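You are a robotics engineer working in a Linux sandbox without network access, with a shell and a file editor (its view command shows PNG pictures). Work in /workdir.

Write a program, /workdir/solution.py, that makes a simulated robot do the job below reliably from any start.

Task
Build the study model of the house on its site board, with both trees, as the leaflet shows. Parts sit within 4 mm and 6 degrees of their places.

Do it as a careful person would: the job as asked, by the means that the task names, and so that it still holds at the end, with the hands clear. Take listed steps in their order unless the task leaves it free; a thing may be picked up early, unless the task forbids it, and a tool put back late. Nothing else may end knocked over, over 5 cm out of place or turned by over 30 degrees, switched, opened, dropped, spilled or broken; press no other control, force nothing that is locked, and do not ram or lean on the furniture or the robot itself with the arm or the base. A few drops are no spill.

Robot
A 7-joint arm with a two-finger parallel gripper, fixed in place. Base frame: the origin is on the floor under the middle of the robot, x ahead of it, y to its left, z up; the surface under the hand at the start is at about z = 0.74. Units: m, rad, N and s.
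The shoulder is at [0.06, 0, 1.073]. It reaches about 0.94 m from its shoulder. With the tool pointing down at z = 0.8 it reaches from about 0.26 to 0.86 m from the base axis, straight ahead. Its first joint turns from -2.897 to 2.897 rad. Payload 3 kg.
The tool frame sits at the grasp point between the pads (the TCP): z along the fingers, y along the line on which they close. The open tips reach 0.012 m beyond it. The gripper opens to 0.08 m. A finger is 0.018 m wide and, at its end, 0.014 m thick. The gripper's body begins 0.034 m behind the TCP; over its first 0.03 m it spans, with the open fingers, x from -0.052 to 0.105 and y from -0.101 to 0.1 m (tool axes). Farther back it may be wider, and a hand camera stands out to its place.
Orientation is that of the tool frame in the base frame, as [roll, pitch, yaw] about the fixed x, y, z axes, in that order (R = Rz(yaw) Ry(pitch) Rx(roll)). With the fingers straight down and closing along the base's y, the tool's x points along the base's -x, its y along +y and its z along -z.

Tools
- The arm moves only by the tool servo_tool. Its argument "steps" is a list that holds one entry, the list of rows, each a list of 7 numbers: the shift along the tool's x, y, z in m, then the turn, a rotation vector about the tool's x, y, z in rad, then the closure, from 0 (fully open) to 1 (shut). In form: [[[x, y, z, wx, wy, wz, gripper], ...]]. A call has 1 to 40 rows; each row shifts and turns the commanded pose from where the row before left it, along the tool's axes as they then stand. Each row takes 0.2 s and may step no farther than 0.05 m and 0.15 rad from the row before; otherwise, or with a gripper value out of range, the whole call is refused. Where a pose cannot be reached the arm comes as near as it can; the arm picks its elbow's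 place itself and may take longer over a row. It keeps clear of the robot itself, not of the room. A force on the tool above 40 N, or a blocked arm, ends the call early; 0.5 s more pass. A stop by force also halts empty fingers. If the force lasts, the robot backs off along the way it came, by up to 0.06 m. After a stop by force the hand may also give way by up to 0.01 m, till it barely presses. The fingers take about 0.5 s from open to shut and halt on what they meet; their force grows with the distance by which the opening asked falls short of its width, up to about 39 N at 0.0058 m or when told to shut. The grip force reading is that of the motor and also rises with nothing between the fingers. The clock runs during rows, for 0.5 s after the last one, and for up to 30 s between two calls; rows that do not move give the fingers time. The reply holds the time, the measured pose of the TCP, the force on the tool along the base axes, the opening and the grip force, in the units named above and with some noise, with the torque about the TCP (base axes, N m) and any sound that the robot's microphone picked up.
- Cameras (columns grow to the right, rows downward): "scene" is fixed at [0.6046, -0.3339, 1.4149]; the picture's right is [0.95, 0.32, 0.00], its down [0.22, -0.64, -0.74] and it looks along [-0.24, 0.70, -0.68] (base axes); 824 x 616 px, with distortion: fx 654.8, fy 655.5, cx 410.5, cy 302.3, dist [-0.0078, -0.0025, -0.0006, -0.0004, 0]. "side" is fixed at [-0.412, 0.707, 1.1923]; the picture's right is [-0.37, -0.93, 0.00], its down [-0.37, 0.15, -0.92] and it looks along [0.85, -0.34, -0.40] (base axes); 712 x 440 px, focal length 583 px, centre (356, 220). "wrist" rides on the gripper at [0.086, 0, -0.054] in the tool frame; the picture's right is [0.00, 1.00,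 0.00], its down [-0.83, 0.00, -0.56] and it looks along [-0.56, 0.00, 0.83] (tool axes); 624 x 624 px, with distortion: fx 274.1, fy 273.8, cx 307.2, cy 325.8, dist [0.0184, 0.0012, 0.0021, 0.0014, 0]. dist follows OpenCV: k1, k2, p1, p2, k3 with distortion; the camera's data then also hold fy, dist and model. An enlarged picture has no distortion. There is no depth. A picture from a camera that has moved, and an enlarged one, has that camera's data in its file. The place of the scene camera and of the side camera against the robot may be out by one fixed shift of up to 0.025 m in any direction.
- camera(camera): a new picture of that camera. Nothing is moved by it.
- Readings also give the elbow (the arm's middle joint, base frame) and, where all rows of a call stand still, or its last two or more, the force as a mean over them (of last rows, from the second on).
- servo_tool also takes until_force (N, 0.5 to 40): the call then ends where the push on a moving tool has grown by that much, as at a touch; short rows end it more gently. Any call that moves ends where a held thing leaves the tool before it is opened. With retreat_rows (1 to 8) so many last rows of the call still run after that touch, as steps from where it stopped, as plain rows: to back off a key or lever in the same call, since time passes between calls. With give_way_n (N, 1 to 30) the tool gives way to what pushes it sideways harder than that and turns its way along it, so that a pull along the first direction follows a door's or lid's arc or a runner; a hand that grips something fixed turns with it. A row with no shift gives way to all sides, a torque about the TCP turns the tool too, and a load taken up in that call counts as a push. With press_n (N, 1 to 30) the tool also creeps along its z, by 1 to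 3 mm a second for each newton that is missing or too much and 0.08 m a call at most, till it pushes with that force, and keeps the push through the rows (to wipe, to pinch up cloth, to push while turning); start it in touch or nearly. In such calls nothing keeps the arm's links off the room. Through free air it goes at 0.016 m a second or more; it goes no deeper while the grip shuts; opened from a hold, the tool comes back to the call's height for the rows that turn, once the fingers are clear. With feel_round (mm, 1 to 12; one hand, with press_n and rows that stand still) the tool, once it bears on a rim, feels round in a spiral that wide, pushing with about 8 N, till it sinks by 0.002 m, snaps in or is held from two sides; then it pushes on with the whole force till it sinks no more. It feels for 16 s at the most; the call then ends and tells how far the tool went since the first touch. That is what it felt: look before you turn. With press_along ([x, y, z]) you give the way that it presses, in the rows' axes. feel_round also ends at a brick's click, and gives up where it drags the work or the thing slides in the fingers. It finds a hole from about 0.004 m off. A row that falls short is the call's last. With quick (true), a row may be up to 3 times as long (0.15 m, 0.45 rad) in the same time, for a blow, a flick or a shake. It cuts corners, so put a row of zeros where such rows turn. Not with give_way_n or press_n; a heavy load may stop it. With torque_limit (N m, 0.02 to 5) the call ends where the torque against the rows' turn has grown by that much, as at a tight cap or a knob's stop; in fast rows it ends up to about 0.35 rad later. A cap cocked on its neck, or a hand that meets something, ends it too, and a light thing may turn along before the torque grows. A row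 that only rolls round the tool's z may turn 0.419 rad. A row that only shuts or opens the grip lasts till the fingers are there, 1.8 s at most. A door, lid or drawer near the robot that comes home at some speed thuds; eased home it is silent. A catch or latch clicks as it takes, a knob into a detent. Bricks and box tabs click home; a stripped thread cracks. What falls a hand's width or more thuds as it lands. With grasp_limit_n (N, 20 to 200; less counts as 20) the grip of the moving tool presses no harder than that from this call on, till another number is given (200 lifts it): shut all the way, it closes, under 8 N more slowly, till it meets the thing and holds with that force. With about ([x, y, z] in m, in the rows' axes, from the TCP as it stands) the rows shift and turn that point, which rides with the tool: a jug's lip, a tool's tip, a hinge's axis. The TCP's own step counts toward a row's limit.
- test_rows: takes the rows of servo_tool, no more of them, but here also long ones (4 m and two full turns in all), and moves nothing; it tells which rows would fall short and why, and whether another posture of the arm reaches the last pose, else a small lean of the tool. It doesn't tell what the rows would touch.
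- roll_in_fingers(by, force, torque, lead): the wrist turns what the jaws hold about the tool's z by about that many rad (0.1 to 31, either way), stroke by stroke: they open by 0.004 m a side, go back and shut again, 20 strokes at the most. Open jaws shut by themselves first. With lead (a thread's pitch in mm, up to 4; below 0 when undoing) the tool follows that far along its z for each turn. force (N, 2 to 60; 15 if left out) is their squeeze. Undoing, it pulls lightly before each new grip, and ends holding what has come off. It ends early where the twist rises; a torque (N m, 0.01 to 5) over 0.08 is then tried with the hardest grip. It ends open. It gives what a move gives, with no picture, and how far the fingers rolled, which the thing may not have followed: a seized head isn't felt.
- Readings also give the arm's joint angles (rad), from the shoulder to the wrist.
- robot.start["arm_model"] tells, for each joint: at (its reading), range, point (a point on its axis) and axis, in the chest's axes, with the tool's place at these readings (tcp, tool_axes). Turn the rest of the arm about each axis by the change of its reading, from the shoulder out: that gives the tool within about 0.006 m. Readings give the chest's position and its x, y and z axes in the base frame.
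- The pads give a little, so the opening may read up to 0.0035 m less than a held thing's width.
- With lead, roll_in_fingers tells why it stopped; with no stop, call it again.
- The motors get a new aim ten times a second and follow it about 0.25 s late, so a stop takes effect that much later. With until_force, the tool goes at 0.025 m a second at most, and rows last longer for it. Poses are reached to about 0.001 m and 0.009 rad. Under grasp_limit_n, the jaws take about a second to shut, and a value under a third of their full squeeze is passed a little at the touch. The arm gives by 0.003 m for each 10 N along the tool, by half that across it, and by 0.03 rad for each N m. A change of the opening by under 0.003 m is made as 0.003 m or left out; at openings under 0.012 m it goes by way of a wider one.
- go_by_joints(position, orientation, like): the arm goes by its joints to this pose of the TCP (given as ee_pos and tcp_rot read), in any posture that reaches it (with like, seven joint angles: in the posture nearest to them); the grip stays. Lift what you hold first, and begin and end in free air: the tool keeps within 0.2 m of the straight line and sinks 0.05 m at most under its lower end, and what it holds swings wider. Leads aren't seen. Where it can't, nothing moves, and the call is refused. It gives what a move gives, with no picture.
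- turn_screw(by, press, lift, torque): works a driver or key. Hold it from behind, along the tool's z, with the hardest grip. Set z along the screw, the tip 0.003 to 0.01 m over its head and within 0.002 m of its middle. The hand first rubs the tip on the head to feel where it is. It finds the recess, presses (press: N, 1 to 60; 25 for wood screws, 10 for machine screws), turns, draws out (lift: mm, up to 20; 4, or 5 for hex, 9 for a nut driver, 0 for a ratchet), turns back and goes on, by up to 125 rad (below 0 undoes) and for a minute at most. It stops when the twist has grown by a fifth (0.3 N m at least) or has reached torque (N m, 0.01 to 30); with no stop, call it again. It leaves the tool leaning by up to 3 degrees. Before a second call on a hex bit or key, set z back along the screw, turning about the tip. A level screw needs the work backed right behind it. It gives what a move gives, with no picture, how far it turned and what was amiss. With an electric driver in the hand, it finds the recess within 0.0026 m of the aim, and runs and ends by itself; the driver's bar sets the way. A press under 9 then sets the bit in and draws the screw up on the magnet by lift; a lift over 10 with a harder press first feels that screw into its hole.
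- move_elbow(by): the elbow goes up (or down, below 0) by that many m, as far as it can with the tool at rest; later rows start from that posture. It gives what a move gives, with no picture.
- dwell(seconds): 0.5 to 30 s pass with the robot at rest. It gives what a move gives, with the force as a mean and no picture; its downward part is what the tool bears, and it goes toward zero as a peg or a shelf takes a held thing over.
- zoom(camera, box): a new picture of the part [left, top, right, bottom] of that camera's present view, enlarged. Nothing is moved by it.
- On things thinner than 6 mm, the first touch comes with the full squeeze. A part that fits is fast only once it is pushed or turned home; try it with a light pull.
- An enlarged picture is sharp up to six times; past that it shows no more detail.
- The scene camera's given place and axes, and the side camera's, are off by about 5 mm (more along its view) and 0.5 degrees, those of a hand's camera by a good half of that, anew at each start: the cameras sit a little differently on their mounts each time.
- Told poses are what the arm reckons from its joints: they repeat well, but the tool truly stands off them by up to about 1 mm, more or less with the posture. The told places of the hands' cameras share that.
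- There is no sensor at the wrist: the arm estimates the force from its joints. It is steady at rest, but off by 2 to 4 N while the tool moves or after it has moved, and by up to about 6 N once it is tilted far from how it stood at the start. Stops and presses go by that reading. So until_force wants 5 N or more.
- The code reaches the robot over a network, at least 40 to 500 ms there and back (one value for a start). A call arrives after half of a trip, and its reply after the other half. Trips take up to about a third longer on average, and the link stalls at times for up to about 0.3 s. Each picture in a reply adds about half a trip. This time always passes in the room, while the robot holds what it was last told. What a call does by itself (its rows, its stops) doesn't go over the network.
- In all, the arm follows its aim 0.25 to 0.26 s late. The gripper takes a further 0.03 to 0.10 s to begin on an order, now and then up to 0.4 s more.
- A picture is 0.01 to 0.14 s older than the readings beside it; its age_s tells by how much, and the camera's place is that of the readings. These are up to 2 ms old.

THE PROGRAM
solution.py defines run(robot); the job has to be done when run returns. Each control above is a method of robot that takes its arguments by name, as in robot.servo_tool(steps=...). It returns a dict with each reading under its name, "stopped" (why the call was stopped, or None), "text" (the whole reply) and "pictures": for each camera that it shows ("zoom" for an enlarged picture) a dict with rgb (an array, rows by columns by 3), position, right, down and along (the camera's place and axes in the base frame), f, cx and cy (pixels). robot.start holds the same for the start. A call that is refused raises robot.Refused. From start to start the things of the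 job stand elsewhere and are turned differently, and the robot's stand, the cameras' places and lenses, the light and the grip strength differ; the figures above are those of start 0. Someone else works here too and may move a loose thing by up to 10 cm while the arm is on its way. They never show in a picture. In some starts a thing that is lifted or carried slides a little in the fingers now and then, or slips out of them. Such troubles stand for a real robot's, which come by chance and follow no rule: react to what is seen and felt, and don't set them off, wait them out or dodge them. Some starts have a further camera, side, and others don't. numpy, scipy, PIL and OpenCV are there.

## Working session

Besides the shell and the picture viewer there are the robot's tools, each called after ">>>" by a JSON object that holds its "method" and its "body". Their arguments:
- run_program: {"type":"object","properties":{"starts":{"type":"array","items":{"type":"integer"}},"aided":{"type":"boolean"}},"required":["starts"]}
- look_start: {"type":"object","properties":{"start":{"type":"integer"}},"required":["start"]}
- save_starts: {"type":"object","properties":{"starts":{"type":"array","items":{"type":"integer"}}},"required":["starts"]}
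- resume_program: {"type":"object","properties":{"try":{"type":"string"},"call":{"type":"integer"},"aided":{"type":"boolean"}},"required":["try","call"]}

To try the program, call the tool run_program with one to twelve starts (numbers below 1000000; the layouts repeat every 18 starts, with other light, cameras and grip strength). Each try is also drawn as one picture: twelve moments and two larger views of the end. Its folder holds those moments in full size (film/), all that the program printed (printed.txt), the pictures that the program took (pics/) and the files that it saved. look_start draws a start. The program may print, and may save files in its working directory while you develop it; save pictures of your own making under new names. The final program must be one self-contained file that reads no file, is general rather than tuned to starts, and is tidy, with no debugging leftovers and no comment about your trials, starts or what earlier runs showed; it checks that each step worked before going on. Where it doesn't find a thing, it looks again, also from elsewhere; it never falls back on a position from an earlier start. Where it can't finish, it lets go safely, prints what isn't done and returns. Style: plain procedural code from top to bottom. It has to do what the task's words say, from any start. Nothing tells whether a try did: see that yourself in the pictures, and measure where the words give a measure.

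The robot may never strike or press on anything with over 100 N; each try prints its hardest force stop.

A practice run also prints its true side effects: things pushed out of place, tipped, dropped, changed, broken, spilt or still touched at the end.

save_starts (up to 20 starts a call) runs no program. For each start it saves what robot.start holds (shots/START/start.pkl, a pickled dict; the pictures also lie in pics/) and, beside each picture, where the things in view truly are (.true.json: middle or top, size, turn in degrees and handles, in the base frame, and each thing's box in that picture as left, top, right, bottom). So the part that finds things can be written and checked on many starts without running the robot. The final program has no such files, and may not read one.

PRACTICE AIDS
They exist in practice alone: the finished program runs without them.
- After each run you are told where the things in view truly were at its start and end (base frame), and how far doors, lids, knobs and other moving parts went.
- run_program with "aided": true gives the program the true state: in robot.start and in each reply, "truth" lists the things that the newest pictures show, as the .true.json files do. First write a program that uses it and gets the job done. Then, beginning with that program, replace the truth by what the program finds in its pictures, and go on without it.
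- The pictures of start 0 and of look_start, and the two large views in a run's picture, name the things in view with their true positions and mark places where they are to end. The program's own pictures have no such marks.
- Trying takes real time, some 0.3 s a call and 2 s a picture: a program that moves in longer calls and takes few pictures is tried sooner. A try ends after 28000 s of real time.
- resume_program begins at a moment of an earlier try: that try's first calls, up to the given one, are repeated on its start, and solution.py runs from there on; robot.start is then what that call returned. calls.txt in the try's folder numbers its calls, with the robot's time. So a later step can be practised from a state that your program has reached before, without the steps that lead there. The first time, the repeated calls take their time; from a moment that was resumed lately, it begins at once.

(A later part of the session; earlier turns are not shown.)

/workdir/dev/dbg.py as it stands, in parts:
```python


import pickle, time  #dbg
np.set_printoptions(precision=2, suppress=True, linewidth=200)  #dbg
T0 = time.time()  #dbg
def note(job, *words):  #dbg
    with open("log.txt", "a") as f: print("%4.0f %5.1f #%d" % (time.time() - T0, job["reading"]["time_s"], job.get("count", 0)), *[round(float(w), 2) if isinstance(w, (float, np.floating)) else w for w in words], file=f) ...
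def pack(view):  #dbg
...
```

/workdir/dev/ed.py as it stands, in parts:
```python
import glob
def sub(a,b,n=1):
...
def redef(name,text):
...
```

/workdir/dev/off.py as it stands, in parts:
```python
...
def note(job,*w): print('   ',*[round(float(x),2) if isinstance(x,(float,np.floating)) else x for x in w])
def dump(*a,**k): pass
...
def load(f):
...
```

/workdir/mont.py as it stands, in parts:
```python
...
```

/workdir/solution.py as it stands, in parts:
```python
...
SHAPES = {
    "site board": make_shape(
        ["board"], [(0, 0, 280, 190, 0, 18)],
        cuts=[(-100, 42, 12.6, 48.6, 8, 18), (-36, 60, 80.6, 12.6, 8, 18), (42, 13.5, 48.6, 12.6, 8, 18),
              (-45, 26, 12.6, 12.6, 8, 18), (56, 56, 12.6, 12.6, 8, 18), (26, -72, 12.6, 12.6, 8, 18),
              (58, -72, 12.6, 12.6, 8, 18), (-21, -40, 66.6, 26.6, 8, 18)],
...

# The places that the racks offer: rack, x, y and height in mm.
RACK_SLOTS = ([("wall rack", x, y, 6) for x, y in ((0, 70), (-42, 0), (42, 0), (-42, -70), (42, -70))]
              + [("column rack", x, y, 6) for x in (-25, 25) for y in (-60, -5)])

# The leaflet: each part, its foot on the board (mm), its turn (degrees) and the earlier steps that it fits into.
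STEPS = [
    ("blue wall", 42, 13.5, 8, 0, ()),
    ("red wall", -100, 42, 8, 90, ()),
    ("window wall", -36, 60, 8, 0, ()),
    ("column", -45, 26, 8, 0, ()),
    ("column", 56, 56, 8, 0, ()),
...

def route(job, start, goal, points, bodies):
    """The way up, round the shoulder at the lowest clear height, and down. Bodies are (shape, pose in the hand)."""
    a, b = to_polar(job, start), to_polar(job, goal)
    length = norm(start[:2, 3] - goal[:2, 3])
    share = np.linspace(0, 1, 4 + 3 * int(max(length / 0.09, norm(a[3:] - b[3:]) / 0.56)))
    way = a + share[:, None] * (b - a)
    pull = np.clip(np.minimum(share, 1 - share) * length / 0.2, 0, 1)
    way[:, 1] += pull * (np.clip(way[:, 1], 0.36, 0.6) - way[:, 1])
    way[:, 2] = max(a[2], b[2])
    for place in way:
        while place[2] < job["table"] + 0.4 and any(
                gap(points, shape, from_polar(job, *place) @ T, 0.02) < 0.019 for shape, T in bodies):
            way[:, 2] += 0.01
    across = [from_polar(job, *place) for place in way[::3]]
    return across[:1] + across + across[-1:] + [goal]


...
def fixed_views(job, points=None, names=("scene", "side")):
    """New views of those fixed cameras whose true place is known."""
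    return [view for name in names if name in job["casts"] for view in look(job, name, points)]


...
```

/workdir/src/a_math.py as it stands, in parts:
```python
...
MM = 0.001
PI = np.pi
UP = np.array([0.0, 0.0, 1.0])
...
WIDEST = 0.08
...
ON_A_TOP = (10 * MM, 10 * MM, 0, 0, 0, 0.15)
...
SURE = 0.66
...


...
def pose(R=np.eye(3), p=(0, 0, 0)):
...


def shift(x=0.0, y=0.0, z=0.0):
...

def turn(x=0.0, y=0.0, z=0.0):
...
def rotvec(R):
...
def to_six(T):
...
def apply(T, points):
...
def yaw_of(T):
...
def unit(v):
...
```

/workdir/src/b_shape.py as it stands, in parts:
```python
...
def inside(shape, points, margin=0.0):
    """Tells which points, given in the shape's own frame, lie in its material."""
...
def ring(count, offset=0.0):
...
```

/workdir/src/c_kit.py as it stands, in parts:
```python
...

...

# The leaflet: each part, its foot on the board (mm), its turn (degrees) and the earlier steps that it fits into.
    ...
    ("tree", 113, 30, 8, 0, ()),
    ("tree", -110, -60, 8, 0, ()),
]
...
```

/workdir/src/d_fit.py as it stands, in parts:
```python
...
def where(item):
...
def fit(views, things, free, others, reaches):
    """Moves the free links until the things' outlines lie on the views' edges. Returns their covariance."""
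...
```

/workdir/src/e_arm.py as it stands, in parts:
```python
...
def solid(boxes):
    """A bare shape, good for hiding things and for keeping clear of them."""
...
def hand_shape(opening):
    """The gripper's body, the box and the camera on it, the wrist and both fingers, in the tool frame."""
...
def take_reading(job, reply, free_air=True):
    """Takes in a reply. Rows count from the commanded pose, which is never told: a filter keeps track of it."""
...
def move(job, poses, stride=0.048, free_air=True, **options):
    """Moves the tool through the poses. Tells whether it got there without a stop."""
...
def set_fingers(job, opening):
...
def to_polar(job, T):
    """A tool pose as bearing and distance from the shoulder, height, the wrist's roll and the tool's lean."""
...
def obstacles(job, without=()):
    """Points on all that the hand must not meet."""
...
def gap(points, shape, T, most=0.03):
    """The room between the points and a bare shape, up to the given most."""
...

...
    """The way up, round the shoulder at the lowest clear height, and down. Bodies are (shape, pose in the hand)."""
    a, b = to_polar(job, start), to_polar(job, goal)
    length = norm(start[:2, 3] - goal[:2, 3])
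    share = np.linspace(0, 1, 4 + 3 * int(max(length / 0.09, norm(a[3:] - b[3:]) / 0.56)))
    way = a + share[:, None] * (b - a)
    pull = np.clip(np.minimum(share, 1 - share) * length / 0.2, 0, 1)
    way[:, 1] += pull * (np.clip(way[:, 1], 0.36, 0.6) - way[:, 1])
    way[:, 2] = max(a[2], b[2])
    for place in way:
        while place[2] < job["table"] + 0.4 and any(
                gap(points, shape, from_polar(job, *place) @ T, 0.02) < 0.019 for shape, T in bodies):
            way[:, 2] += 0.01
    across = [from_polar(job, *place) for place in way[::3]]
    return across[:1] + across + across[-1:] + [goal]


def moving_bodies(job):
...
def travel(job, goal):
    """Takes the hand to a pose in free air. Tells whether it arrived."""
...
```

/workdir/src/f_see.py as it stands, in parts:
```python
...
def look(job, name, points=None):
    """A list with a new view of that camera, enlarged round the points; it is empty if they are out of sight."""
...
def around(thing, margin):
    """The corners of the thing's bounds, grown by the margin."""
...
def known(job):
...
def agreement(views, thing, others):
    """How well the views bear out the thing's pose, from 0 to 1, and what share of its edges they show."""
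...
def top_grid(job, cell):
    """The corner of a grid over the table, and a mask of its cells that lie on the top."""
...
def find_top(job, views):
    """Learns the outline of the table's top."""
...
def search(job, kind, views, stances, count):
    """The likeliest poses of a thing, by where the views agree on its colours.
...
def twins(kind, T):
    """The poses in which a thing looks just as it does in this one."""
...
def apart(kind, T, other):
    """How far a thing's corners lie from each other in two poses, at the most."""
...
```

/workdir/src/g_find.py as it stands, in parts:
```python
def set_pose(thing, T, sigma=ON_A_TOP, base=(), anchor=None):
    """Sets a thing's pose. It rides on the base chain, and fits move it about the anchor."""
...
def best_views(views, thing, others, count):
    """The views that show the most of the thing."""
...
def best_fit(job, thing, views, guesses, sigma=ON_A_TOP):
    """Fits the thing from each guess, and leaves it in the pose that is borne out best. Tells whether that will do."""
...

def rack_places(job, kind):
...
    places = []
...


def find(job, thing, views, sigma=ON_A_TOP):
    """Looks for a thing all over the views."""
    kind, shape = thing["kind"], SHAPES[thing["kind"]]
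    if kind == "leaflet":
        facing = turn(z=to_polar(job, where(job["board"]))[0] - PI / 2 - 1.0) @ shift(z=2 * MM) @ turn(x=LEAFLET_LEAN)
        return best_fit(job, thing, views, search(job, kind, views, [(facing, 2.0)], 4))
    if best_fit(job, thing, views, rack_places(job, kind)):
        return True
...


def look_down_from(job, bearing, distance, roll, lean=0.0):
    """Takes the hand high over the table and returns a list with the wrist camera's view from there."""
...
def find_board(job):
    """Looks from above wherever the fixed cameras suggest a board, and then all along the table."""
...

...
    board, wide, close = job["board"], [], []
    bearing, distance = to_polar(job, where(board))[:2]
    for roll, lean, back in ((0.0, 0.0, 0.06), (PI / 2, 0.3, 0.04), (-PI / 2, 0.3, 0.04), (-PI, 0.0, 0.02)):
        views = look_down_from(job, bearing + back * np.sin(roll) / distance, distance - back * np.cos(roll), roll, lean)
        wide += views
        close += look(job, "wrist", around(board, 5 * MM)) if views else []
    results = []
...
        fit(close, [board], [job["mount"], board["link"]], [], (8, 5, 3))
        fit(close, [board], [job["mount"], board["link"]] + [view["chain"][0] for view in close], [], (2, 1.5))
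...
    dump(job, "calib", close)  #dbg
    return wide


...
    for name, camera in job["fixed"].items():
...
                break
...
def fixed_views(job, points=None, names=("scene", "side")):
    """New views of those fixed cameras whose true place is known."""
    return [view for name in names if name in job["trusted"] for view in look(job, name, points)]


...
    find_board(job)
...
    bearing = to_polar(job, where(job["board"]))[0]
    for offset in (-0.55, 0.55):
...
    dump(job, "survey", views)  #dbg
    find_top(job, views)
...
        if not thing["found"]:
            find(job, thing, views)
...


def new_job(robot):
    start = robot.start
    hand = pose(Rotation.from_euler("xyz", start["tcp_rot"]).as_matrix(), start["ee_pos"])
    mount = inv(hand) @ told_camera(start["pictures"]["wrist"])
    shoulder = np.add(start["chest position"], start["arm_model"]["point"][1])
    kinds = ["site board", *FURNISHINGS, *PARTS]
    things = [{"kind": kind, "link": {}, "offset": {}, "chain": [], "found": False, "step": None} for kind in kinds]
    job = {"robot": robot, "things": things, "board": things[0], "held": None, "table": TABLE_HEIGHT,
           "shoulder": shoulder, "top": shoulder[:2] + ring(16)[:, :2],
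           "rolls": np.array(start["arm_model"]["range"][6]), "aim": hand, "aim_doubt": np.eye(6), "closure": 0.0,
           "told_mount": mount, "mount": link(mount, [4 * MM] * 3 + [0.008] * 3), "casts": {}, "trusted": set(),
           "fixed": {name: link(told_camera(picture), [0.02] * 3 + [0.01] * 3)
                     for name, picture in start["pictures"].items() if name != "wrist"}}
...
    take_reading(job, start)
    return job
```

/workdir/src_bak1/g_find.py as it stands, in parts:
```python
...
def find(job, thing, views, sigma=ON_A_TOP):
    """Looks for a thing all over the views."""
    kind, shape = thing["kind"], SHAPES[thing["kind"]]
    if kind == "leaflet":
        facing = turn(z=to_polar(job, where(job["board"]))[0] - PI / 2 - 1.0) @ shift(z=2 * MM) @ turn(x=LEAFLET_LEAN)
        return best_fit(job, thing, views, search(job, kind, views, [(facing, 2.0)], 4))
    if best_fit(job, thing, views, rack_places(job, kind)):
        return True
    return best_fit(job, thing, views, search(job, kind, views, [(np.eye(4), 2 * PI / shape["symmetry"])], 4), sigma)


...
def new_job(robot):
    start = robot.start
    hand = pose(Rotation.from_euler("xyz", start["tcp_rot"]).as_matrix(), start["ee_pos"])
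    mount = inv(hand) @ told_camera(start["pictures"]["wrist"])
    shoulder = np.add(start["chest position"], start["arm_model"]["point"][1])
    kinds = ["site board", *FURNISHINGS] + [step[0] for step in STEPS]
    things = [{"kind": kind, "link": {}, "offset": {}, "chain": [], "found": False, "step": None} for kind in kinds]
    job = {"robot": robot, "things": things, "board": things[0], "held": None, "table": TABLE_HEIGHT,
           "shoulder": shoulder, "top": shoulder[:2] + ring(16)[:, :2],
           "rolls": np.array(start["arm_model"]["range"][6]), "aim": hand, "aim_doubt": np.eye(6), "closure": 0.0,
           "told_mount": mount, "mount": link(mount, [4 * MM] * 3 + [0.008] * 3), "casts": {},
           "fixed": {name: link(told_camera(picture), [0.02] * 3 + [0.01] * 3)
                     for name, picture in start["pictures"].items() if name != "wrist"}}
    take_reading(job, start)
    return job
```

```bash
cd /workdir && cp -r src src_bak1 && cat > /tmp/e1.py <<'EOF'
exec(open('/workdir/dev/ed.py').read())
redef('calibrate','''
def calibrate_wrist(job):
    """Views the board from four sides to learn how the wrist camera sits. Returns the wide views taken meanwhile."""
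    board, wide, close = job["board"], [], []
    bearing, distance = to_polar(job, where(board))[:2]
    for roll, lean, back in ((0.0, 0.0, 0.06), (PI / 2, 0.3, 0.04), (-PI / 2, 0.3, 0.04), (-PI, 0.0, 0.02)):
        views = look_down_from(job, bearing + back * np.sin(roll) / distance, distance - back * np.cos(roll), roll, lean)
        wide += views
        close += look(job, "wrist", around(board, 5 * MM)) if views else []
    results = []
    for T in [shift(*where(board)[:2, 3], job["table"]) @ turn(z=yaw_of(where(board)) + half) for half in (0, PI)]:
        for one in [job["mount"]] + [view["chain"][0] for view in close]:
            one["T"] = one["prior"]
        set_pose(board, T, (0.01, 0.01, 0.3 * MM, 0, 0, 0.1))
        fit(close, [board], [job["mount"], board["link"]], [], (8, 5, 3))
        fit(close, [board], [job["mount"], board["link"]] + [view["chain"][0] for view in close], [], (2, 1.5))
        results.append((agreement(close, board, [])[0], where(board), job["mount"]["T"]))
    _, T, job["mount"]["T"] = max(results, key=lambda result: result[0])
    job["table"] = T[2, 3]
    set_pose(board, T)
    fit(close, [board], [board["link"]] + [view["chain"][0] for view in close], [], (2, 1.5))
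    note(job, "mount", to_six(inv(job["mount"]["prior"]) @ job["mount"]["T"]) * 1000, "table", job["table"] * 1000, np.array([r[0] for r in results]))  #dbg
    dump(job, "calib", close)  #dbg
    return wide


def calibrate_fixed(job):
    """Learns how the fixed cameras truly sit, by the known things. A camera is trusted once the board fits well."""
    board = job["board"]
    for name, camera in job["fixed"].items():
        views, results = look(job, name, around(board, 0.06)), []
        offsets = [np.zeros(3)] if name in job["trusted"] else [np.zeros(3), *0.013 * ring(6), *0.026 * ring(12)]
        for T in [camera["T"] @ shift(*offset) for offset in offsets]:
            camera["T"] = T
            fit(views, known(job), [camera], known(job), (3, 2, 1.5) if name in job["trusted"] else (12, 8, 5, 3, 2, 1.5))
            score, seen = agreement(views, board, known(job))
            results.append((score * (seen > 0.15), camera["T"]))
            if score > 0.93:
                break
        score, camera["T"] = max(results, key=lambda result: result[0])
        if score > 0.85:
            job["trusted"].add(name)
        note(job, name, to_six(inv(camera["prior"]) @ camera["T"]) * 1000, np.array([r[0] for r in results]))  #dbg
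''')
sub('if name in job["casts"] for view','if name in job["trusted"] for view')
sub('"casts": {},\n','"casts": {}, "trusted": set(),\n')
redef('survey','''
def survey(job):
    """Finds the board, learns the cameras' places by it, and looks for all the other things."""
    find_board(job)
    views = calibrate_wrist(job)
    calibrate_fixed(job)
    bearing = to_polar(job, where(job["board"]))[0]
    for offset in (-0.55, 0.55):
        views += look_down_from(job, bearing + offset, 0.55, 0.0) + fixed_views(job, names=["scene"])
    dump(job, "survey", views)  #dbg
    find_top(job, views)
    for thing in 2 * job["things"]:
        if not thing["found"]:
            find(job, thing, views)
    calibrate_fixed(job)
''')
redef('rack_places','''
def rack_places(job, kind):
    """The poses in which a known rack would hold a part of this kind, or a rack of this kind the known parts."""
    places = []
    for (rack, ending, x, y), other in itertools.product(RACK_SLOTS, known(job)):
        slot = shift(x * MM, y * MM, RACK_FLOOR)
        if other["kind"] == rack and kind.endswith(ending):
            places.append(where(other) @ slot)
        elif kind == rack and other["kind"].endswith(ending) and where(other)[2, 3] > job["table"] + 3 * MM:
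            places += [twin @ inv(slot) for twin in twins(other["kind"], where(other))]
    return sorted(places, key=lambda T: -sum(apart(kind, T, other) < 0.015 for other in places))[:5]
''')
sub('''# The places that the racks offer: rack, x, y and height in mm.
RACK_SLOTS = ([("wall rack", x, y, 6) for x, y in ((0, 70), (-42, 0), (42, 0), (-42, -70), (42, -70))]
              + [("column rack", x, y, 6) for x in (-25, 25) for y in (-60, -5)])
''','''# The places that the racks offer: the rack, what it holds, x and y in mm.
RACK_SLOTS = ([("wall rack", "wall", x, y) for x, y in ((0, 70), (-42, 0), (42, 0), (-42, -70), (42, -70))]
              + [("column rack", "column", x, y) for x in (-25, 25) for y in (-60, -5)])
RACK_FLOOR = 6 * MM
''')
sub('''    return best_fit(job, thing, views, search(job, kind, views, [(np.eye(4), 2 * PI / shape["symmetry"])], 4), sigma)
''','''    levels = (0, RACK_FLOOR) if kind.endswith(("wall", "column")) else (0,)
    guesses = [search(job, kind, views, [(shift(z=level), 2 * PI / shape["symmetry"])], 4) for level in levels]
    return best_fit(job, thing, views, sum(guesses, []), sigma)
''')
EOF
python3 /tmp/e1.py
cat > src/h_hold.py <<'EOF'


# ---------------------------------------------------------------- choosing a hold

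def face_holds(shape, axis, low, high, swings):
    """The holds on one pair of parallel faces: the tool's poses, and how poor each hold is."""
    steps = np.maximum(2 * MM, (np.ptp(shape["bounds"], axis=0) + 12 * MM) / 16)
    runs = [[(low + high) / 2] if k == axis else shape["middle"][k] + steps[k] * np.arange(-8, 9) for k in range(3)]
    frames = np.array([pose(np.roll(np.eye(3), 1 - axis, axis=1), place) for place in itertools.product(*runs)])
    tools = (frames[:, None] @ swings).reshape(-1, 4, 4)
    across = np.eye(3)[axis] * ((high - low) / 2 - 0.2 * MM)

    def in_part(places):
        return (tools @ np.array([[x * MM, 0, z * MM, 1] for x, z in places]).T).transpose(0, 2, 1)[..., :3]

    def on_faces(points):
        return inside(shape, points + across) & inside(shape, points - across)

    tools = tools[~inside(shape, in_part(itertools.product((-34, -17, 0, 17, 34, 60), [-31]))).any(1)]
    overlap = on_faces(in_part(itertools.product((-7, -2.5, 2.5, 7), (-4.5, -1, 3, 6.5, 10)))).mean(1)
    deep = inside(shape, in_part([(0, -14), (0, -20)])).mean(1)
    lever = norm(tools[:, :3, 3] - shape["centre"], axis=1) + norm(tools[:, :2, 3] - shape["centre"][:2], axis=1)
    area = max(on_faces(frames[:, :3, 3]).sum(), 1) * np.prod(np.delete(steps, axis))
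    cost = 2.5 * (1 - overlap) + 0.6 * deep + lever / 0.08 - 0.7 * np.log(area / 0.01)
    return tools[overlap > 0.17], cost[overlap > 0.17]


@functools.lru_cache(maxsize=None)
def holds(kind):
    """All ways to hold a part: the tool's poses in the part's frame, the widths, and how poor each hold is."""
    shape, found = SHAPES[kind], []
    swings = np.array([turn(y=k * PI / 24) @ turn(z=flip) for k in range(48) for flip in (0, PI)])
    for height, radius in shape["balls"]:
        tools = np.concatenate([twin @ swings @ shift(z=-2 * MM) for twin in twins(kind, shift(z=height))])
        found.append((tools, np.full(len(tools), 2 * radius), np.zeros(len(tools))))
    boxes = [*shape["boxes"], shape["bounds"]] if len(shape["boxes"]) else []
    for axis, low, high in sorted({(axis, *box[:, axis].round(5)) for box in boxes for axis in range(3)}):
        if high - low < WIDEST - PLAY:
            tools, costs = face_holds(shape, axis, low, high, swings)
            found.append((tools, np.full(len(tools), high - low), costs))
    return [np.concatenate(column) for column in zip(*found)]


def ramp(value, easy, limit):
    """A cost that grows from 0 at the easy value to 1 at the limit, and is infinite beyond."""
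    share = np.maximum((value - easy) / (limit - easy), 0)
    return np.where(share > 1, np.inf, share ** 2)


def awkwardness(job, tools, widths):
    """How badly each of many tool poses suits the arm; infinite out of reach, or where the hand meets the table."""
    polar = to_polar(job, tools)
    flange = tools[:, :3, 3] - 0.212 * tools[:, :3, 2] - job["shoulder"]
    along = (flange * tools[:, :3, 2]).sum(1)
    stretch = np.hypot(along, norm(np.cross(flange, tools[:, :3, 2]), axis=1) - 0.088)
    spare_roll = np.ptp(job["rolls"]) / 2 - np.abs(polar[:, 3] - job["rolls"].mean())
    lean = np.arccos(np.clip(-tools[:, 2, 2], -1, 1))
    lowest = (tools[:, 2, 3] + (tools[:, 2, :3] @ hand_shape(0.0)["corners"].T).min(1)
              - np.abs(tools[:, 2, 1]) * (widths + PLAY) / 2)
    return (3 * lean + ramp(lean, 0.5, 1.1) + ramp(stretch, 0.66, 0.7) + ramp(stretch, 0.22, 0.14)
            + ramp(spare_roll, 0.5, 0.1) + np.where(lowest < job["table"] + 1.5 * MM, np.inf, 0))


def crowding(points, own_points, tool, width):
    """How near the hand comes to other things when it stands round a part; infinite where it would touch."""
    hand = hand_shape(round(width + PLAY, 3))
    if gap(own_points, hand, tool, 2 * MM) < 1.5 * MM:
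        return np.inf
    return 2 * float(ramp(gap(points, hand, tool, 10 * MM), 10 * MM, 1.2 * MM))


def choose_hold(job, part, targets):
    """The best hold by which the part gets to one of the target poses: its grip, width and target, or None."""
    T, own = where(part), SHAPES[part["kind"]]["points"]
    if job["held"]:
        grips, widths, costs = (inv(T) @ job["hand_link"]["T"])[None], np.array([part["width"]]), np.zeros(1)
    else:
        grips, widths, costs = holds(part["kind"])
        costs = costs + awkwardness(job, T @ grips, widths)
        grips, widths, costs = (column[np.isfinite(costs)] for column in (grips, widths, costs))
    totals = np.array([costs + awkwardness(job, target @ grips, widths) for target in targets])
    points = obstacles(job, [part])
    near = [points[norm(points[:, :2] - place[:2, 3], axis=1) < 0.3] for place in [*targets, T]]
    taken, put = {0} if job["held"] else set(), set()
    for _ in range(4000 if totals.size else 0):
        t, g = np.unravel_index(totals.argmin(), totals.shape)
        start, end = T @ grips[g], targets[t] @ grips[g]
        if not np.isfinite(totals[t, g]):
            break
        if g not in taken:
            taken.add(g)
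            totals[:, g] += crowding(near[-1], apply(T, own), start, widths[g])
        elif (t, g) not in put:
            put.add((t, g))
            totals[t, g] += crowding(near[t], apply(targets[t], own), end, widths[g])
        else:
            alike = np.einsum("nij,ij->n", grips[:, :3, :3], grips[g, :3, :3]) > 2.99
            way = [] if job["held"] else route(job, job["aim"], start) + [shift(z=0.1) @ start]
            if way and not in_reach(job, way):
                totals[:, alike] = np.inf
            elif not in_reach(job, way + route(job, way[-1] if way else job["aim"], end)):
                totals[t, alike] = np.inf
            else:
                note(job, "hold", part["kind"], len(taken), len(put), totals[t, g], "at", grips[g][:3, 3] * 1000, "w", widths[g] * 1000, "pick", to_polar(job, start)[[1, 3, 4, 5]], "put", to_polar(job, end)[[1, 3, 4, 5]])  #dbg
                return {"grip": grips[g], "width": widths[g], "target": targets[t]}
    note(job, "NO HOLD", part["kind"], totals.shape, len(taken), len(put))  #dbg
    return None


def free_spots(job, part, rests):
    """Poses on bare stretches of the table in which the part can be set aside, resting in one of the given ways."""
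    cell, shape = 0.01, SHAPES[part["kind"]]
    corner, bare = top_grid(job, cell)
    cells = ((obstacles(job, [job["held"]])[:, :2] - corner) / cell).astype(int)
    bare[tuple(cells[np.all((cells >= 0) & (cells < bare.shape), axis=1)].T)] = 0
    places = np.argwhere(bare) * cell + corner
    room = cv2.distanceTransform(bare, cv2.DIST_L2, 5)[bare > 0] * cell
    worth = np.minimum(room, 0.13) - 0.3 * np.maximum(np.abs(norm(places - job["shoulder"][:2], axis=1) - 0.5) - 0.15, 0)
    points, spots = obstacles(job, [part]), []
    for _ in range(4):
        place = places[worth.argmax()]
        worth[norm(places - place, axis=1) < 0.1] = -1
        for rest, k in itertools.product(rests, range(8)):
            spots.append(shift(*place, job["table"]) @ turn(z=k * PI / 4) @ rest)
    return [T for T in spots if gap(points, solid(shape["bounds"]), T) > 0.02 and all(
        cv2.pointPolygonTest(np.float32(job["top"]), point[:2].tolist(), False) > 0
        for point in apply(T, solid(shape["bounds"])["corners"]))]


def rests_of(kind):
    """The ways in which a part can rest on a level top, with its centre over the origin; upright comes first."""
    shape = SHAPES[kind]
    tips = [np.eye(4), turn(x=PI / 2), turn(x=PI)]
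    tips += [turn(y=PI / 2)] * (shape["symmetry"] < 4) + [turn(x=-PI / 2), turn(y=-PI / 2)] * (shape["symmetry"] < 2)
    for height, radius in shape["balls"]:
        tips = [np.eye(4), turn(x=np.arccos((radius - shape["rods"][0, 2]) / height))]
    tips = [tip @ shift(*-shape["centre"]) for tip in tips]
    return [shift(z=-apply(tip, shape["points"])[:, 2].min()) @ tip for tip in tips]
EOF
cat > src/i_job.py <<'EOF'


# ---------------------------------------------------------------- keeping track of the things

def placed(job):
    return [thing for thing in job["things"] if thing["step"] is not None]


def planned_pose(job, number):
    """Where the leaflet puts the part of a step."""
    _, x, y, z, yaw, _ = STEPS[number]
    return where(job["board"]) @ shift(x * MM, y * MM, z * MM) @ turn(z=np.radians(yaw))


def nearest_twin(kind, T, other):
    return max(twins(kind, T), key=lambda twin: np.sum(twin[:3, :3] * other[:3, :3]))


def seat_pose(job, number):
    """Where the part of a step fits best, as the parts that take it truly stand."""
    T = planned_pose(job, number)
    points, planned, true = apply(T, SHAPES[STEPS[number][0]]["points"]), [], []
    for support in placed(job):
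        if support["step"] in STEPS[number][5]:
            nominal = nearest_twin(support["kind"], planned_pose(job, support["step"]), where(support))
            local = apply(inv(nominal), points)
            local = local[inside(SHAPES[support["kind"]], local, 1.5 * MM)]
            planned += list(apply(nominal, local) @ [1, 1j, 0])
            true += list(apply(where(support), local) @ [1, 1j, 0])
    if not planned:
        return T
    before, after = np.mean(planned), np.mean(true)
    angle = np.angle(np.vdot(planned - before, true - after))
    return shift(after.real, after.imag) @ turn(z=angle) @ shift(-before.real, -before.imag) @ T


def review(job, views):
    """Checks that the loose things still are where they were, and looks for those that are gone."""
    for thing in known(job):
        if thing["step"] is None and thing is not job["held"]:
            score, seen = agreement(best_views(views, thing, known(job), 1), thing, known(job))
            if seen > 0.2 and score < 0.45:
                note(job, "REVIEW", thing["kind"], score, seen, thing["parts"])  #dbg
                dump(job, "review", views)  #dbg
                best_fit(job, thing, views, [where(thing)]) or find(job, thing, views)


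def look_for(job, thing):
    """Looks for a thing from several sides: first round its last place, then all along the table."""
    bearing = to_polar(job, where(job["board"]))[0]
    places = [to_polar(job, where(thing))[:2]] if thing["chain"] else []
    thing["chain"] = []
    for bearing, distance in places + [(bearing + offset, 0.55) for offset in (0.0, -0.6, 0.6)]:
        views = []
        for roll in (0.0, -2.0, 1.8):
            views += look_down_from(job, bearing + 0.05 * np.sin(roll) / distance, distance - 0.05 * np.cos(roll), roll)
        views += fixed_views(job, names=["scene"])
        dump(job, "lost", views, kind=thing["kind"])  #dbg
        review(job, views)
        if find(job, thing, views):
            return
        stances = [(shift(z=level) @ rest, 2 * PI) for level in (0, 18 * MM) for rest in rests_of(thing["kind"])]
        if best_fit(job, thing, views, search(job, thing["kind"], views, stances, 6), (0.01, 0.01, 0.01, 0.2, 0.2, 0.2)):
            return
    raise RuntimeError(f"a {thing['kind']} was not found")


# ---------------------------------------------------------------- taking, carrying and putting

def raised(job, tool):
    """The tool pose straight above this one in which the hand and what it holds clear all that stands on the table."""
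    lowest = min(apply(tool @ T, shape["corners"])[:, 2].min() for shape, T in moving_bodies(job))
    return shift(z=max(job["table"] + 0.1 - lowest, 0.04)) @ tool


def let_go(job):
    """Ends the record that a part is held. It stays where the hand last had it."""
    part, job["held"] = job["held"], None
    set_pose(part, where(part))


def still_held(job):
    """Tells whether the fingers still have their part. One that has slipped out counts as not found."""
    part = job["held"]
    if part and abs(job["reading"]["opening"] - part["width"]) > 4.5 * MM:
        note(job, "LOST", part["kind"], job["reading"]["opening"] * 1000, job["hand"][:3, 3])  #dbg
        let_go(job)
        part["found"] = False
    return job["held"] is not None


def measure_grip(job, views):
    """Finds how the held part sits in the fingers, where it may have slid. Tells whether the views bear that out."""
    part, hand, results = job["held"], job["hand_link"]["T"], []
    slides = [np.eye(4)] + [shift(z=drop) @ turn(y=swing) for drop in (0.004, 0.01) for swing in (0, 0.2, -0.2, 0.45, -0.45)]
    for T in [hand @ slide @ inv(hand) @ where(part) for slide in slides]:
        for reaches in ((2, 1.2), (6, 4, 2, 1.2)):
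            if not results or max(score for score, _ in results) < 0.85:
                set_pose(part, T, IN_THE_FINGERS, [job["hand_link"]], hand)
                fit(views, [part], [part["link"]], known(job), reaches)
                results.append((agreement(views, part, known(job))[0], where(part)))
    score, T = max(results, key=lambda result: result[0])
    set_pose(part, T, IN_THE_FINGERS, [job["hand_link"]], hand)
    note(job, "grip", np.array([r[0] for r in results]), part["parts"], to_six(inv(hand) @ T @ part["nominal"]) * 1000)  #dbg
    if score < 0.85: dump(job, "grip", views)  #dbg
    return score > 0.5


def pick_up(job, part, hold):
    """Takes the part by the hold and lifts it. Tells whether it is in the fingers, and known how."""
    before = where(part)
    set_fingers(job, hold["width"] + PLAY)
    ready = before @ hold["grip"] @ shift(z=-0.035)
    if not travel(job, raised(job, ready)):
        return False
    review(job, look(job, "wrist") + fixed_views(job, names=["scene"]))
    if not part["found"] or apart(part["kind"], where(part), before) > 5 * MM or not np.isfinite(
            crowding(obstacles(job, [part]), np.zeros((0, 3)), before @ hold["grip"], hold["width"])):
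        return False
    if not move(job, [ready], 0.02):
        return False
    views = look(job, "wrist", around(part, 0.01))
    dump(job, "ready", views)  #dbg
    if not best_fit(job, part, views, [before]) or apart(part["kind"], where(part), before) > 5 * MM:
        return False
    tool = nearest_twin(part["kind"], where(part), before) @ hold["grip"]
    if not move(job, [tool @ shift(z=-0.03), tool], until_force=10):
        move(job, [ready])
        return False
    set_fingers(job, 0.0)
    note(job, "closed", job["reading"]["opening"] * 1000, job["reading"]["gripper_force"], job["reading"]["contact_force"], to_six(inv(tool) @ job["hand"]) * 1000)  #dbg
    if abs(job["reading"]["opening"] - hold["width"]) > 4 * MM:
        set_fingers(job, max(job["reading"]["opening"], hold["width"]) + PLAY)
        move(job, [ready])
        return False
    job["held"], part["width"], part["step"] = part, hold["width"], None
    part["nominal"] = hold["grip"]  #dbg
    set_pose(part, job["hand"] @ inv(hold["grip"]), IN_THE_FINGERS, [job["hand_link"]], job["hand"])
    move(job, [shift(z=0.014) @ job["aim"]], 0.005)
    move(job, [raised(job, tool)], 0.025)
    return still_held(job) and measure_grip(job, look(job, "wrist", around(part, 0.012)))


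def carry_over(job, targets):
    """Carries the held part over one of the target poses. Returns that pose, or None."""
    part = job["held"]
    for _ in range(3):
        hold = choose_hold(job, part, targets)
        arrived = hold and travel(job, raised(job, hold["target"] @ hold["grip"]))
        if not (still_held(job) and arrived and measure_grip(job, look(job, "wrist", around(part, 0.012)))):
            return None
        if apart(part["kind"], where(part), job["hand_link"]["T"] @ inv(hold["grip"])) < 2 * MM:
            return hold["target"]
    return None


def gauge(job, number):
    """Measures the held part against its seat. Returns the seat as the arm reckons it, or None."""
    part, board = job["held"], job["board"]
    seat = seat_pose(job, number)
    corners = solid(SHAPES[part["kind"]]["bounds"])["corners"]
    points = np.vstack([around(part, 0.01), apply(seat, corners), seat[:3, 3] + 0.07 * ring(8)])
    views = look(job, "wrist", points)
    if not measure_grip(job, views):
        return None
    others = fixed_views(job, np.vstack([points, points * [1, 1, 0] + job["table"] * UP]))
    set_pose(board, where(board))
    free = [part["link"], board["link"], job["hand_link"]] + [view["chain"][1] for view in others]
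    dump(job, "gauge", views + others, number=number)  #dbg
    fit(views + others, [part, board] + placed(job), free, known(job), (2.5, 1.5, 1.0))
    seat = nearest_twin(part["kind"], seat_pose(job, number), where(part))
    note(job, "gauge", to_six(inv(seat) @ where(part)) * 1000, "board", to_six(inv(board["link"]["prior"]) @ board["link"]["T"])[[0, 1, 5]] * 1000, "hand", to_six(inv(job["hand"]) @ job["hand_link"]["T"]) * 1000, np.array([agreement([v], t, known(job))[0] for t in (part, board) for v in views + others]))  #dbg
    if agreement(views + others, board, known(job))[0] < 0.5:
        board["found"] = False
        return None
    return job["hand"] @ inv(job["hand_link"]["T"]) @ seat


def held_pose(job):
    """The held part's pose as the arm reckons it."""
    return job["hand"] @ inv(job["hand_link"]["T"]) @ where(job["held"])


def tool_for(job, T):
    """The tool pose that puts the held part at a pose."""
    return T @ inv(held_pose(job)) @ job["hand"]


def misses(job, seat):
    """How far the held part's foot is from standing over the seat: along the arm's two level axes, and by its turn."""
    T = held_pose(job)
    reach = SHAPES[job["held"]["kind"]]["bounds"][1, :2].max()
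    return np.r_[job["axes"] @ (T[:3, 3] - seat[:3, 3]), rotvec(T @ inv(seat))[2] * reach]


def settle(job, seat):
    """Lines the held part up over the seat.

    The arm does not follow changes under a millimetre, so each axis that is out goes away and comes back anew.
    """
    reach = SHAPES[job["held"]["kind"]]["bounds"][1, :2].max()
    for count in range(25):
        miss = misses(job, seat)
        out = np.abs(miss) > (0.12 + 0.004 * count) * MM
        if not out.any():
            break
        away = np.random.uniform(0.7, 1.3, 3) * np.sign(miss) * [3 * MM, 3 * MM, 0.025]
        foot = shift(*held_pose(job)[:3, 3])
        away, back = (shift(*step[:2] @ job["axes"]) @ foot @ turn(z=step[2]) @ inv(foot) @ job["aim"]
                      for step in (-away * out, -0.4 * miss / [1, 1, reach] * out))
        if not (move(job, [away, away, back, back], free_air=False) and still_held(job)):
            break
    if job["held"]: note(job, "settle", count, misses(job, seat) * 1000)  #dbg


def lower(job, seat):
    """Lowers the held part in short steps until it bears on something. Tells whether that is at the seat's height."""
    start, top = job["aim"], job["hand"][2, 3]
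    depth = held_pose(job)[2, 3] - seat[2, 3]
    trace = []; first = job["hand"]  #dbg
    for drop in np.linspace(0, depth + 2 * MM, 2 + int(depth / (2.4 * MM)))[1:]:
        moved = move(job, [shift(z=-drop) @ start], 1.3 * MM, free_air=False)
        trace.append("%.1f:%s F%.0f" % (drop * 1000, (job["hand"][:3, 3] - first[:3, 3]) * 1000, job["reading"]["contact_force"][2]))  #dbg
        if not (still_held(job) and moved) or job["hand"][2, 3] - (top - drop) > 1.8 * MM:
            break
    note(job, "lower", depth * 1000, "left", (depth - top + job["hand"][2, 3]) * 1000, *trace)  #dbg
    return job["held"] is not None and top - job["hand"][2, 3] > depth - 1.5 * MM


def release(job):
    """Opens the fingers where the held part rests, and draws the hand back."""
    move(job, [shift(z=job["hand"][2, 3] - job["aim"][2, 3] - 0.5 * MM) @ job["aim"]], free_air=False)
    width = job["held"]["width"]
    let_go(job)
    set_fingers(job, width + PLAY)
    move(job, [job["aim"] @ shift(z=-0.035)], 0.01)


def confirm(job, part, number):
    """Looks whether a part sits where its step wants it, and records that."""
    board, reach = job["board"], SHAPES[part["kind"]]["bounds"][1, :2].max()
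    seat = seat_pose(job, number)
    set_pose(part, seat, (0.3 * MM, 0.3 * MM, 0, 0, 0, 0.3 * MM / reach), board["chain"], seat)
    points = np.vstack([around(part, 0.01), seat[:3, 3] + 0.07 * ring(8)])
    views = look(job, "wrist", points) + fixed_views(job, points, ["scene"])
    set_pose(board, where(board))
    free = [part["link"], board["link"], job["hand_link"]] + [view["chain"][1] for view in views[1:]]
    dump(job, "confirm", views, number=number)  #dbg
    fit(views, [part, board] + placed(job), free, known(job), (2, 1.0))
    part["found"] = agreement(views, part, known(job))[0] > SURE and apart(part["kind"], where(part), seat) < 2.5 * MM
    part["step"] = number if part["found"] else None
    note(job, "confirm", number, part["found"], part["parts"], to_six(inv(planned_pose(job, number)) @ where(part))[[0, 1, 5]] * 1000)  #dbg


def put_in(job, number):
    """Fits the held part into its seat and lets it go. If it will not go in, it stays in the fingers."""
    part = job["held"]
    seat = carry_over(job, twins(part["kind"], seat_pose(job, number)))
    if seat is None:
        return
    for offset in [np.zeros(3)] * 2 + list(0.5 * MM * ring(6)) + list(1.0 * MM * ring(8)):
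        if not (move(job, [tool_for(job, shift(z=HOVER) @ seat)], 0.015) and still_held(job)):
            return
        for last in (False, False, False, True):
            seat = gauge(job, number)
            if seat is None:
                return
            seat = shift(*offset) @ seat
            if last or np.abs(misses(job, seat)).max() < 0.22 * MM:
                break
            if apart(part["kind"], held_pose(job), shift(z=HOVER) @ seat) > 1.5 * MM:
                move(job, [tool_for(job, shift(z=HOVER) @ seat)], 0.01)
            if still_held(job):
                settle(job, seat)
            if not job["held"]:
                return
        if lower(job, seat):
            release(job)
            confirm(job, part, number)
        if not job["held"]:
            return
        move(job, [shift(z=seat[2, 3] + HOVER - held_pose(job)[2, 3] + 2 * MM) @ job["aim"]], 0.005)


def set_aside(job, targets):
    """Puts the held part down on the table in one of the poses."""
    part = job["held"]
    spot = carry_over(job, targets)
    if spot is not None and move(job, [tool_for(job, shift(z=0.03) @ spot)], 0.02) and still_held(job):
        if move(job, [tool_for(job, shift(z=3 * MM) @ spot)], until_force=10) and still_held(job) and lower(job, spot):
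            release(job)
            set_pose(part, spot)


def rise(job):
    """Takes the hand straight up, clear of what stands on the table."""
    low = shift(z=job["table"] - job["aim"][2, 3]) @ job["aim"]
    if raised(job, low)[2, 3] > job["aim"][2, 3] + 2 * MM:
        move(job, [raised(job, low)], 0.025)


# ---------------------------------------------------------------- the job

def make_room(job, part):
    """Where no hold takes a part to its seat: moves a neighbour out of the way, or sets the part down another way."""
    shape = SHAPES[part["kind"]]
    loose = [thing for thing in known(job) if thing["step"] is None and thing is not part and thing["kind"] in PARTS]
    gaps = [gap(apply(where(thing), SHAPES[thing["kind"]]["points"]), solid(shape["bounds"]), where(part), 0.12)
            for thing in loose]
    choices = [(part, rests_of(part["kind"])[:1])]
    choices += [(part, [rest]) for rest in rests_of(part["kind"])[1:] if abs(rest[2, :3] @ where(part)[2, :3]) < 0.7 > where(part)[2, 2]]
    choices += [(loose[k], rests_of(loose[k]["kind"])[:1]) for k in np.argsort(gaps) if gaps[k] < 0.11]
    for thing, rests in choices:
        spots = free_spots(job, thing, rests)
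        hold = choose_hold(job, thing, spots)
        if hold:
            note(job, "ASIDE", thing["kind"])  #dbg
            if pick_up(job, thing, hold):
                set_aside(job, spots)
            return
    raise RuntimeError(f"the hand finds no hold on the {part['kind']}")


def work_on(job, number):
    """Takes the next action toward a step of the leaflet."""
    kind = STEPS[number][0]
    rise(job)
    if still_held(job):
        set_aside(job, free_spots(job, job["held"], rests_of(job["held"]["kind"])[:1]))
        return
    spare = [thing for thing in job["things"] if thing["kind"] == kind and thing["step"] is None]
    lost = [thing for thing in [job["board"]] + spare if not thing["found"]]
    if lost:
        look_for(job, lost[0])
        return
    for part in spare:
        hold = choose_hold(job, part, twins(kind, seat_pose(job, number)))
        if hold:
            if pick_up(job, part, hold):
                put_in(job, number)
            return
    make_room(job, spare[0])


def open_steps(job):
    return sorted(set(range(len(STEPS))) - {thing["step"] for thing in placed(job)})


def run(robot):
    job = new_job(robot)
    try:
        survey(job)
        actions = [0] * len(STEPS)
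        while open_steps(job):
            number = open_steps(job)[0]
            actions[number] += 1
            note(job, "=== step", number, STEPS[number][0], actions[number])  #dbg
            if actions[number] > 8:
                raise RuntimeError(f"the {STEPS[number][0]} could not be fitted")
            work_on(job, number)
    except RuntimeError as trouble:
        print(f"Stopped: {trouble}. Not done: {', '.join(STEPS[number][0] for number in open_steps(job))}.")
    rise(job)
    move(job, [shift(z=0.06) @ job["aim"]])
    print("actions", actions, "time", round(time.time() - T0), "pics", job["count"])  #dbg
EOF
cat > /tmp/e2.py <<'EOF'
exec(open('/workdir/dev/ed.py').read())
sub('SURE = 0.66\n','IN_THE_FINGERS = (4 * MM, 0.5 * MM, 4 * MM, 0.03, 0.1, 0.03)\nSURE = 0.66\nPLAY = 7 * MM\nHOVER = 15 * MM\n')
sub('def route(job, start, goal, points, bodies):','def route(job, start, goal, points=None, bodies=()):')
sub('''    ("tree", -110, -60, 8, 0, ()),
]
''','''    ("tree", -110, -60, 8, 0, ()),
]
PARTS = [step[0] for step in STEPS]
''')
sub('''["site board", *FURNISHINGS] + [step[0] for step in STEPS]''','''["site board", *FURNISHINGS, *PARTS]''')
sub('''    take_reading(job, start)
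''','''    right = unit(np.multiply(start["pictures"]["scene"]["right"], [1, 1, 0]))
    job["axes"] = np.array([right, np.cross(UP, right)])
    take_reading(job, start)
''')
EOF
python3 /tmp/e2.py
cat > t10.py <<'EOF'
exec(open('dev/off.py').read())
def in_reach(*a): return True
for k in dict.fromkeys(PARTS):
    t0=time.time();h=holds(k);print(k,len(h[0]),'%.1fs'%(time.time()-t0),end='; ')
print()
for s in map(int,sys.argv[1:]):
    job,V,_=load(f'dev/lab{s}.pkl');print('start',s)
    for t in job['things']: t['step']=None
    for n,st in enumerate(STEPS):
        part=[t for t in known(job) if t['kind']==st[0] and t['step'] is None][0];t0=time.time()
        h=choose_hold(job,part,twins(st[0],seat_pose(job,n)))
        if time.time()-t0>1.5: print('   slow',time.time()-t0)
        set_pose(part,seat_pose(job,n));part['step']=n
EOF
python3 t10.py 0 2
```

```text
blue wall 39404 0.2s; red wall 39404 0.2s; window wall 23573 0.2s; column 31496 0.4s; staircase 181543 2.7s; long slab 25582 0.2s; terrace slab 30070 0.1s; notched wall 43604 0.3s; beam 28870 0.2s; roof 46360 0.5s; tree 2304 0.0s; 
start 0
    hold blue wall 1 1 1.08 at [ 0.  0. 51.] w 12.0 pick [ 0.61 -0.77 -0.    0.  ] put [ 0.55 -1.44 -0.    0.  ]
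    hold red wall 1 1 1.08 at [ 0.  0. 51.] w 12.0 pick [ 0.72 -0.76  0.    0.  ] put [ 0.52 -0.14  0.    0.  ]
    hold window wall 1 1 0.9 at [ 0.  0. 51.] w 12.0 pick [ 0.74 -0.87 -0.   -0.  ] put [ 0.5   1.55  0.   -0.  ]
    hold column 6 7 3.16 at [-2.    0.   57.45] w 12.0 pick [ 0.59 -1.76  0.    0.  ] put [ 0.54 -0.03  0.    0.  ]
    hold column 1 1 3.16 at [ 0.   -2.   57.45] w 12.0 pick [ 0.6  -0.28  0.    0.  ] put [ 0.51 -2.98 -0.   -0.  ]
    hold column 1 1 3.16 at [ 0.   -2.   57.45] w 12.0 pick [ 0.64 -0.18  0.   -0.  ] put [ 0.64 -3.06 -0.   -0.  ]
    hold column 3 3 3.16 at [-2.    0.   57.45] w 12.0 pick [0.65 1.32 0.   0.  ] put [ 0.64 -1.44 -0.    0.  ]
    hold staircase 3 1 1.24 at [14.62  0.   49.12] w 26.0 pick [ 0.45  0.03 -0.    0.  ] put [ 0.6  -1.54 -0.    0.  ]
    hold long slab 2 2 2.31 at [ 0.  0. 14.] w 56.0 pick [ 0.54 -2.22 -0.    0.  ] put [ 0.52 -1.56 -0.    0.  ]
    hold terrace slab 20 20 3.16 at [ 0.  27.5 14. ] w 56.0 pick [0.47 0.59 0.   0.  ] put [0.57 0.12 0.   0.  ]
    hold notched wall 1 1 1.38 at [ 0.    0.   46.01] w 12.0 pick [ 0.66 -0.85  0.   -0.  ] put [ 0.52 -0.11  0.    0.  ]
    hold notched wall 1 1 1.38 at [ 0.    0.   46.01] w 12.0 pick [ 0.68 -0.69 -0.    0.  ] put [0.52 0.1  0.   0.  ]
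    hold beam 1 1 1.63 at [ 0.  0. 14.] w 10.0 pick [ 0.32 -1.52  0.    0.  ] put [ 0.53  1.57  0.   -0.  ]
    hold beam 448 168 6.01 at [-58.5   0.   24. ] w 10.0 pick [ 0.37 -1.14  0.    0.  ] put [ 0.51 -1.69 -0.    0.  ]
    hold roof 165 1 2.04 at [ 0.    0.   33.81] w 18.8 pick [ 0.47  0.88  0.   -0.  ] put [ 0.52 -1.58 -0.    0.  ]
    hold tree 40 760 0.34 at [-0.   0.  60.3] w 36.0 pick [0.66 1.46 0.   0.  ] put [ 0.55  1.57  0.   -0.  ]
   slow 1.8075203895568848
    hold tree 7 7 0.0 at [-0.  -0.  60.3] w 36.0 pick [ 0.71  0.04 -0.    0.  ] put [ 0.63 -2.49 -0.    0.  ]
start 2
    hold blue wall 1 1 1.08 at [ 0.  0. 51.] w 12.0 pick [ 0.61 -0.9  -0.    0.  ] put [ 0.64 -1.71  0.    0.  ]
    hold red wall 1 1 1.08 at [ 0.  0. 51.] w 12.0 pick [ 0.72 -0.87  0.    0.  ] put [ 0.67 -3.07 -0.    0.  ]
    hold window wall 1 1 0.93 at [ 0.  0. 51.] w 12.0 pick [ 0.75 -0.97  0.   -0.  ] put [ 0.68 -1.59  0.    0.  ]
    hold column 1 1 3.16 at [ 0.   -2.   57.45] w 12.0 pick [ 0.66 -0.41 -0.    0.  ] put [ 0.65 -0.01  0.   -0.  ]
    hold column 1 1 3.16 at [ 0.   -2.   57.45] w 12.0 pick [ 0.68 -0.48 -0.    0.  ] put [ 0.69 -0.15  0.   -0.  ]
    hold column 1 1 3.16 at [ 0.   -2.   57.45] w 12.0 pick [ 0.71 -0.38 -0.    0.  ] put [ 0.55 -0.14  0.   -0.  ]
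    hold column 3 3 3.16 at [-2.    0.   57.45] w 12.0 pick [0.73 1.13 0.   0.  ] put [ 0.56  1.38 -0.   -0.  ]
    NO HOLD staircase (1, 3247) 2179 0
    hold long slab 2 2 2.31 at [ 0.  0. 14.] w 56.0 pick [ 0.63 -2.31 -0.    0.  ] put [ 0.67 -1.61  0.    0.  ]
    hold terrace slab 17 17 3.16 at [ 0.  27.5 14. ] w 56.0 pick [ 0.52  1.24 -0.    0.  ] put [ 0.62 -0.15  0.   -0.  ]
    hold notched wall 1 1 1.38 at [ 0.    0.   46.01] w 12.0 pick [ 0.67 -0.97  0.   -0.  ] put [ 0.67 -3.09 -0.    0.  ]
    hold notched wall 1 1 1.38 at [ 0.    0.   46.01] w 12.0 pick [ 0.67 -0.8  -0.    0.  ] put [ 0.67 -0.11  0.   -0.  ]
    hold beam 1 1 1.82 at [ 0.  0. 14.] w 10.0 pick [ 0.44 -0.9  -0.    0.  ] put [ 0.65 -1.6   0.    0.  ]
    hold beam 82 156 3.1 at [ 0.  0. 14.] w 10.0 pick [ 0.5  -2.75 -0.    0.  ] put [ 0.68 -1.6   0.    0.  ]
    hold roof 165 1 2.04 at [ 0.    0.   33.81] w 18.8 pick [ 0.57 -2.45 -0.    0.  ] put [ 0.67  1.54 -0.   -0.  ]
    hold tree 23 35 0.35 at [ 0.  -0.  60.3] w 36.0 pick [ 0.77 -2.89  0.   -0.  ] put [ 0.67 -1.81  0.    0.  ]
    hold tree 4 35 2.43 at [-0.5  -0.13 60.23] w 36.0 pick [ 0.83  0.04 -0.   -0.26] put [ 0.57 -0.15  0.   -0.26]
```

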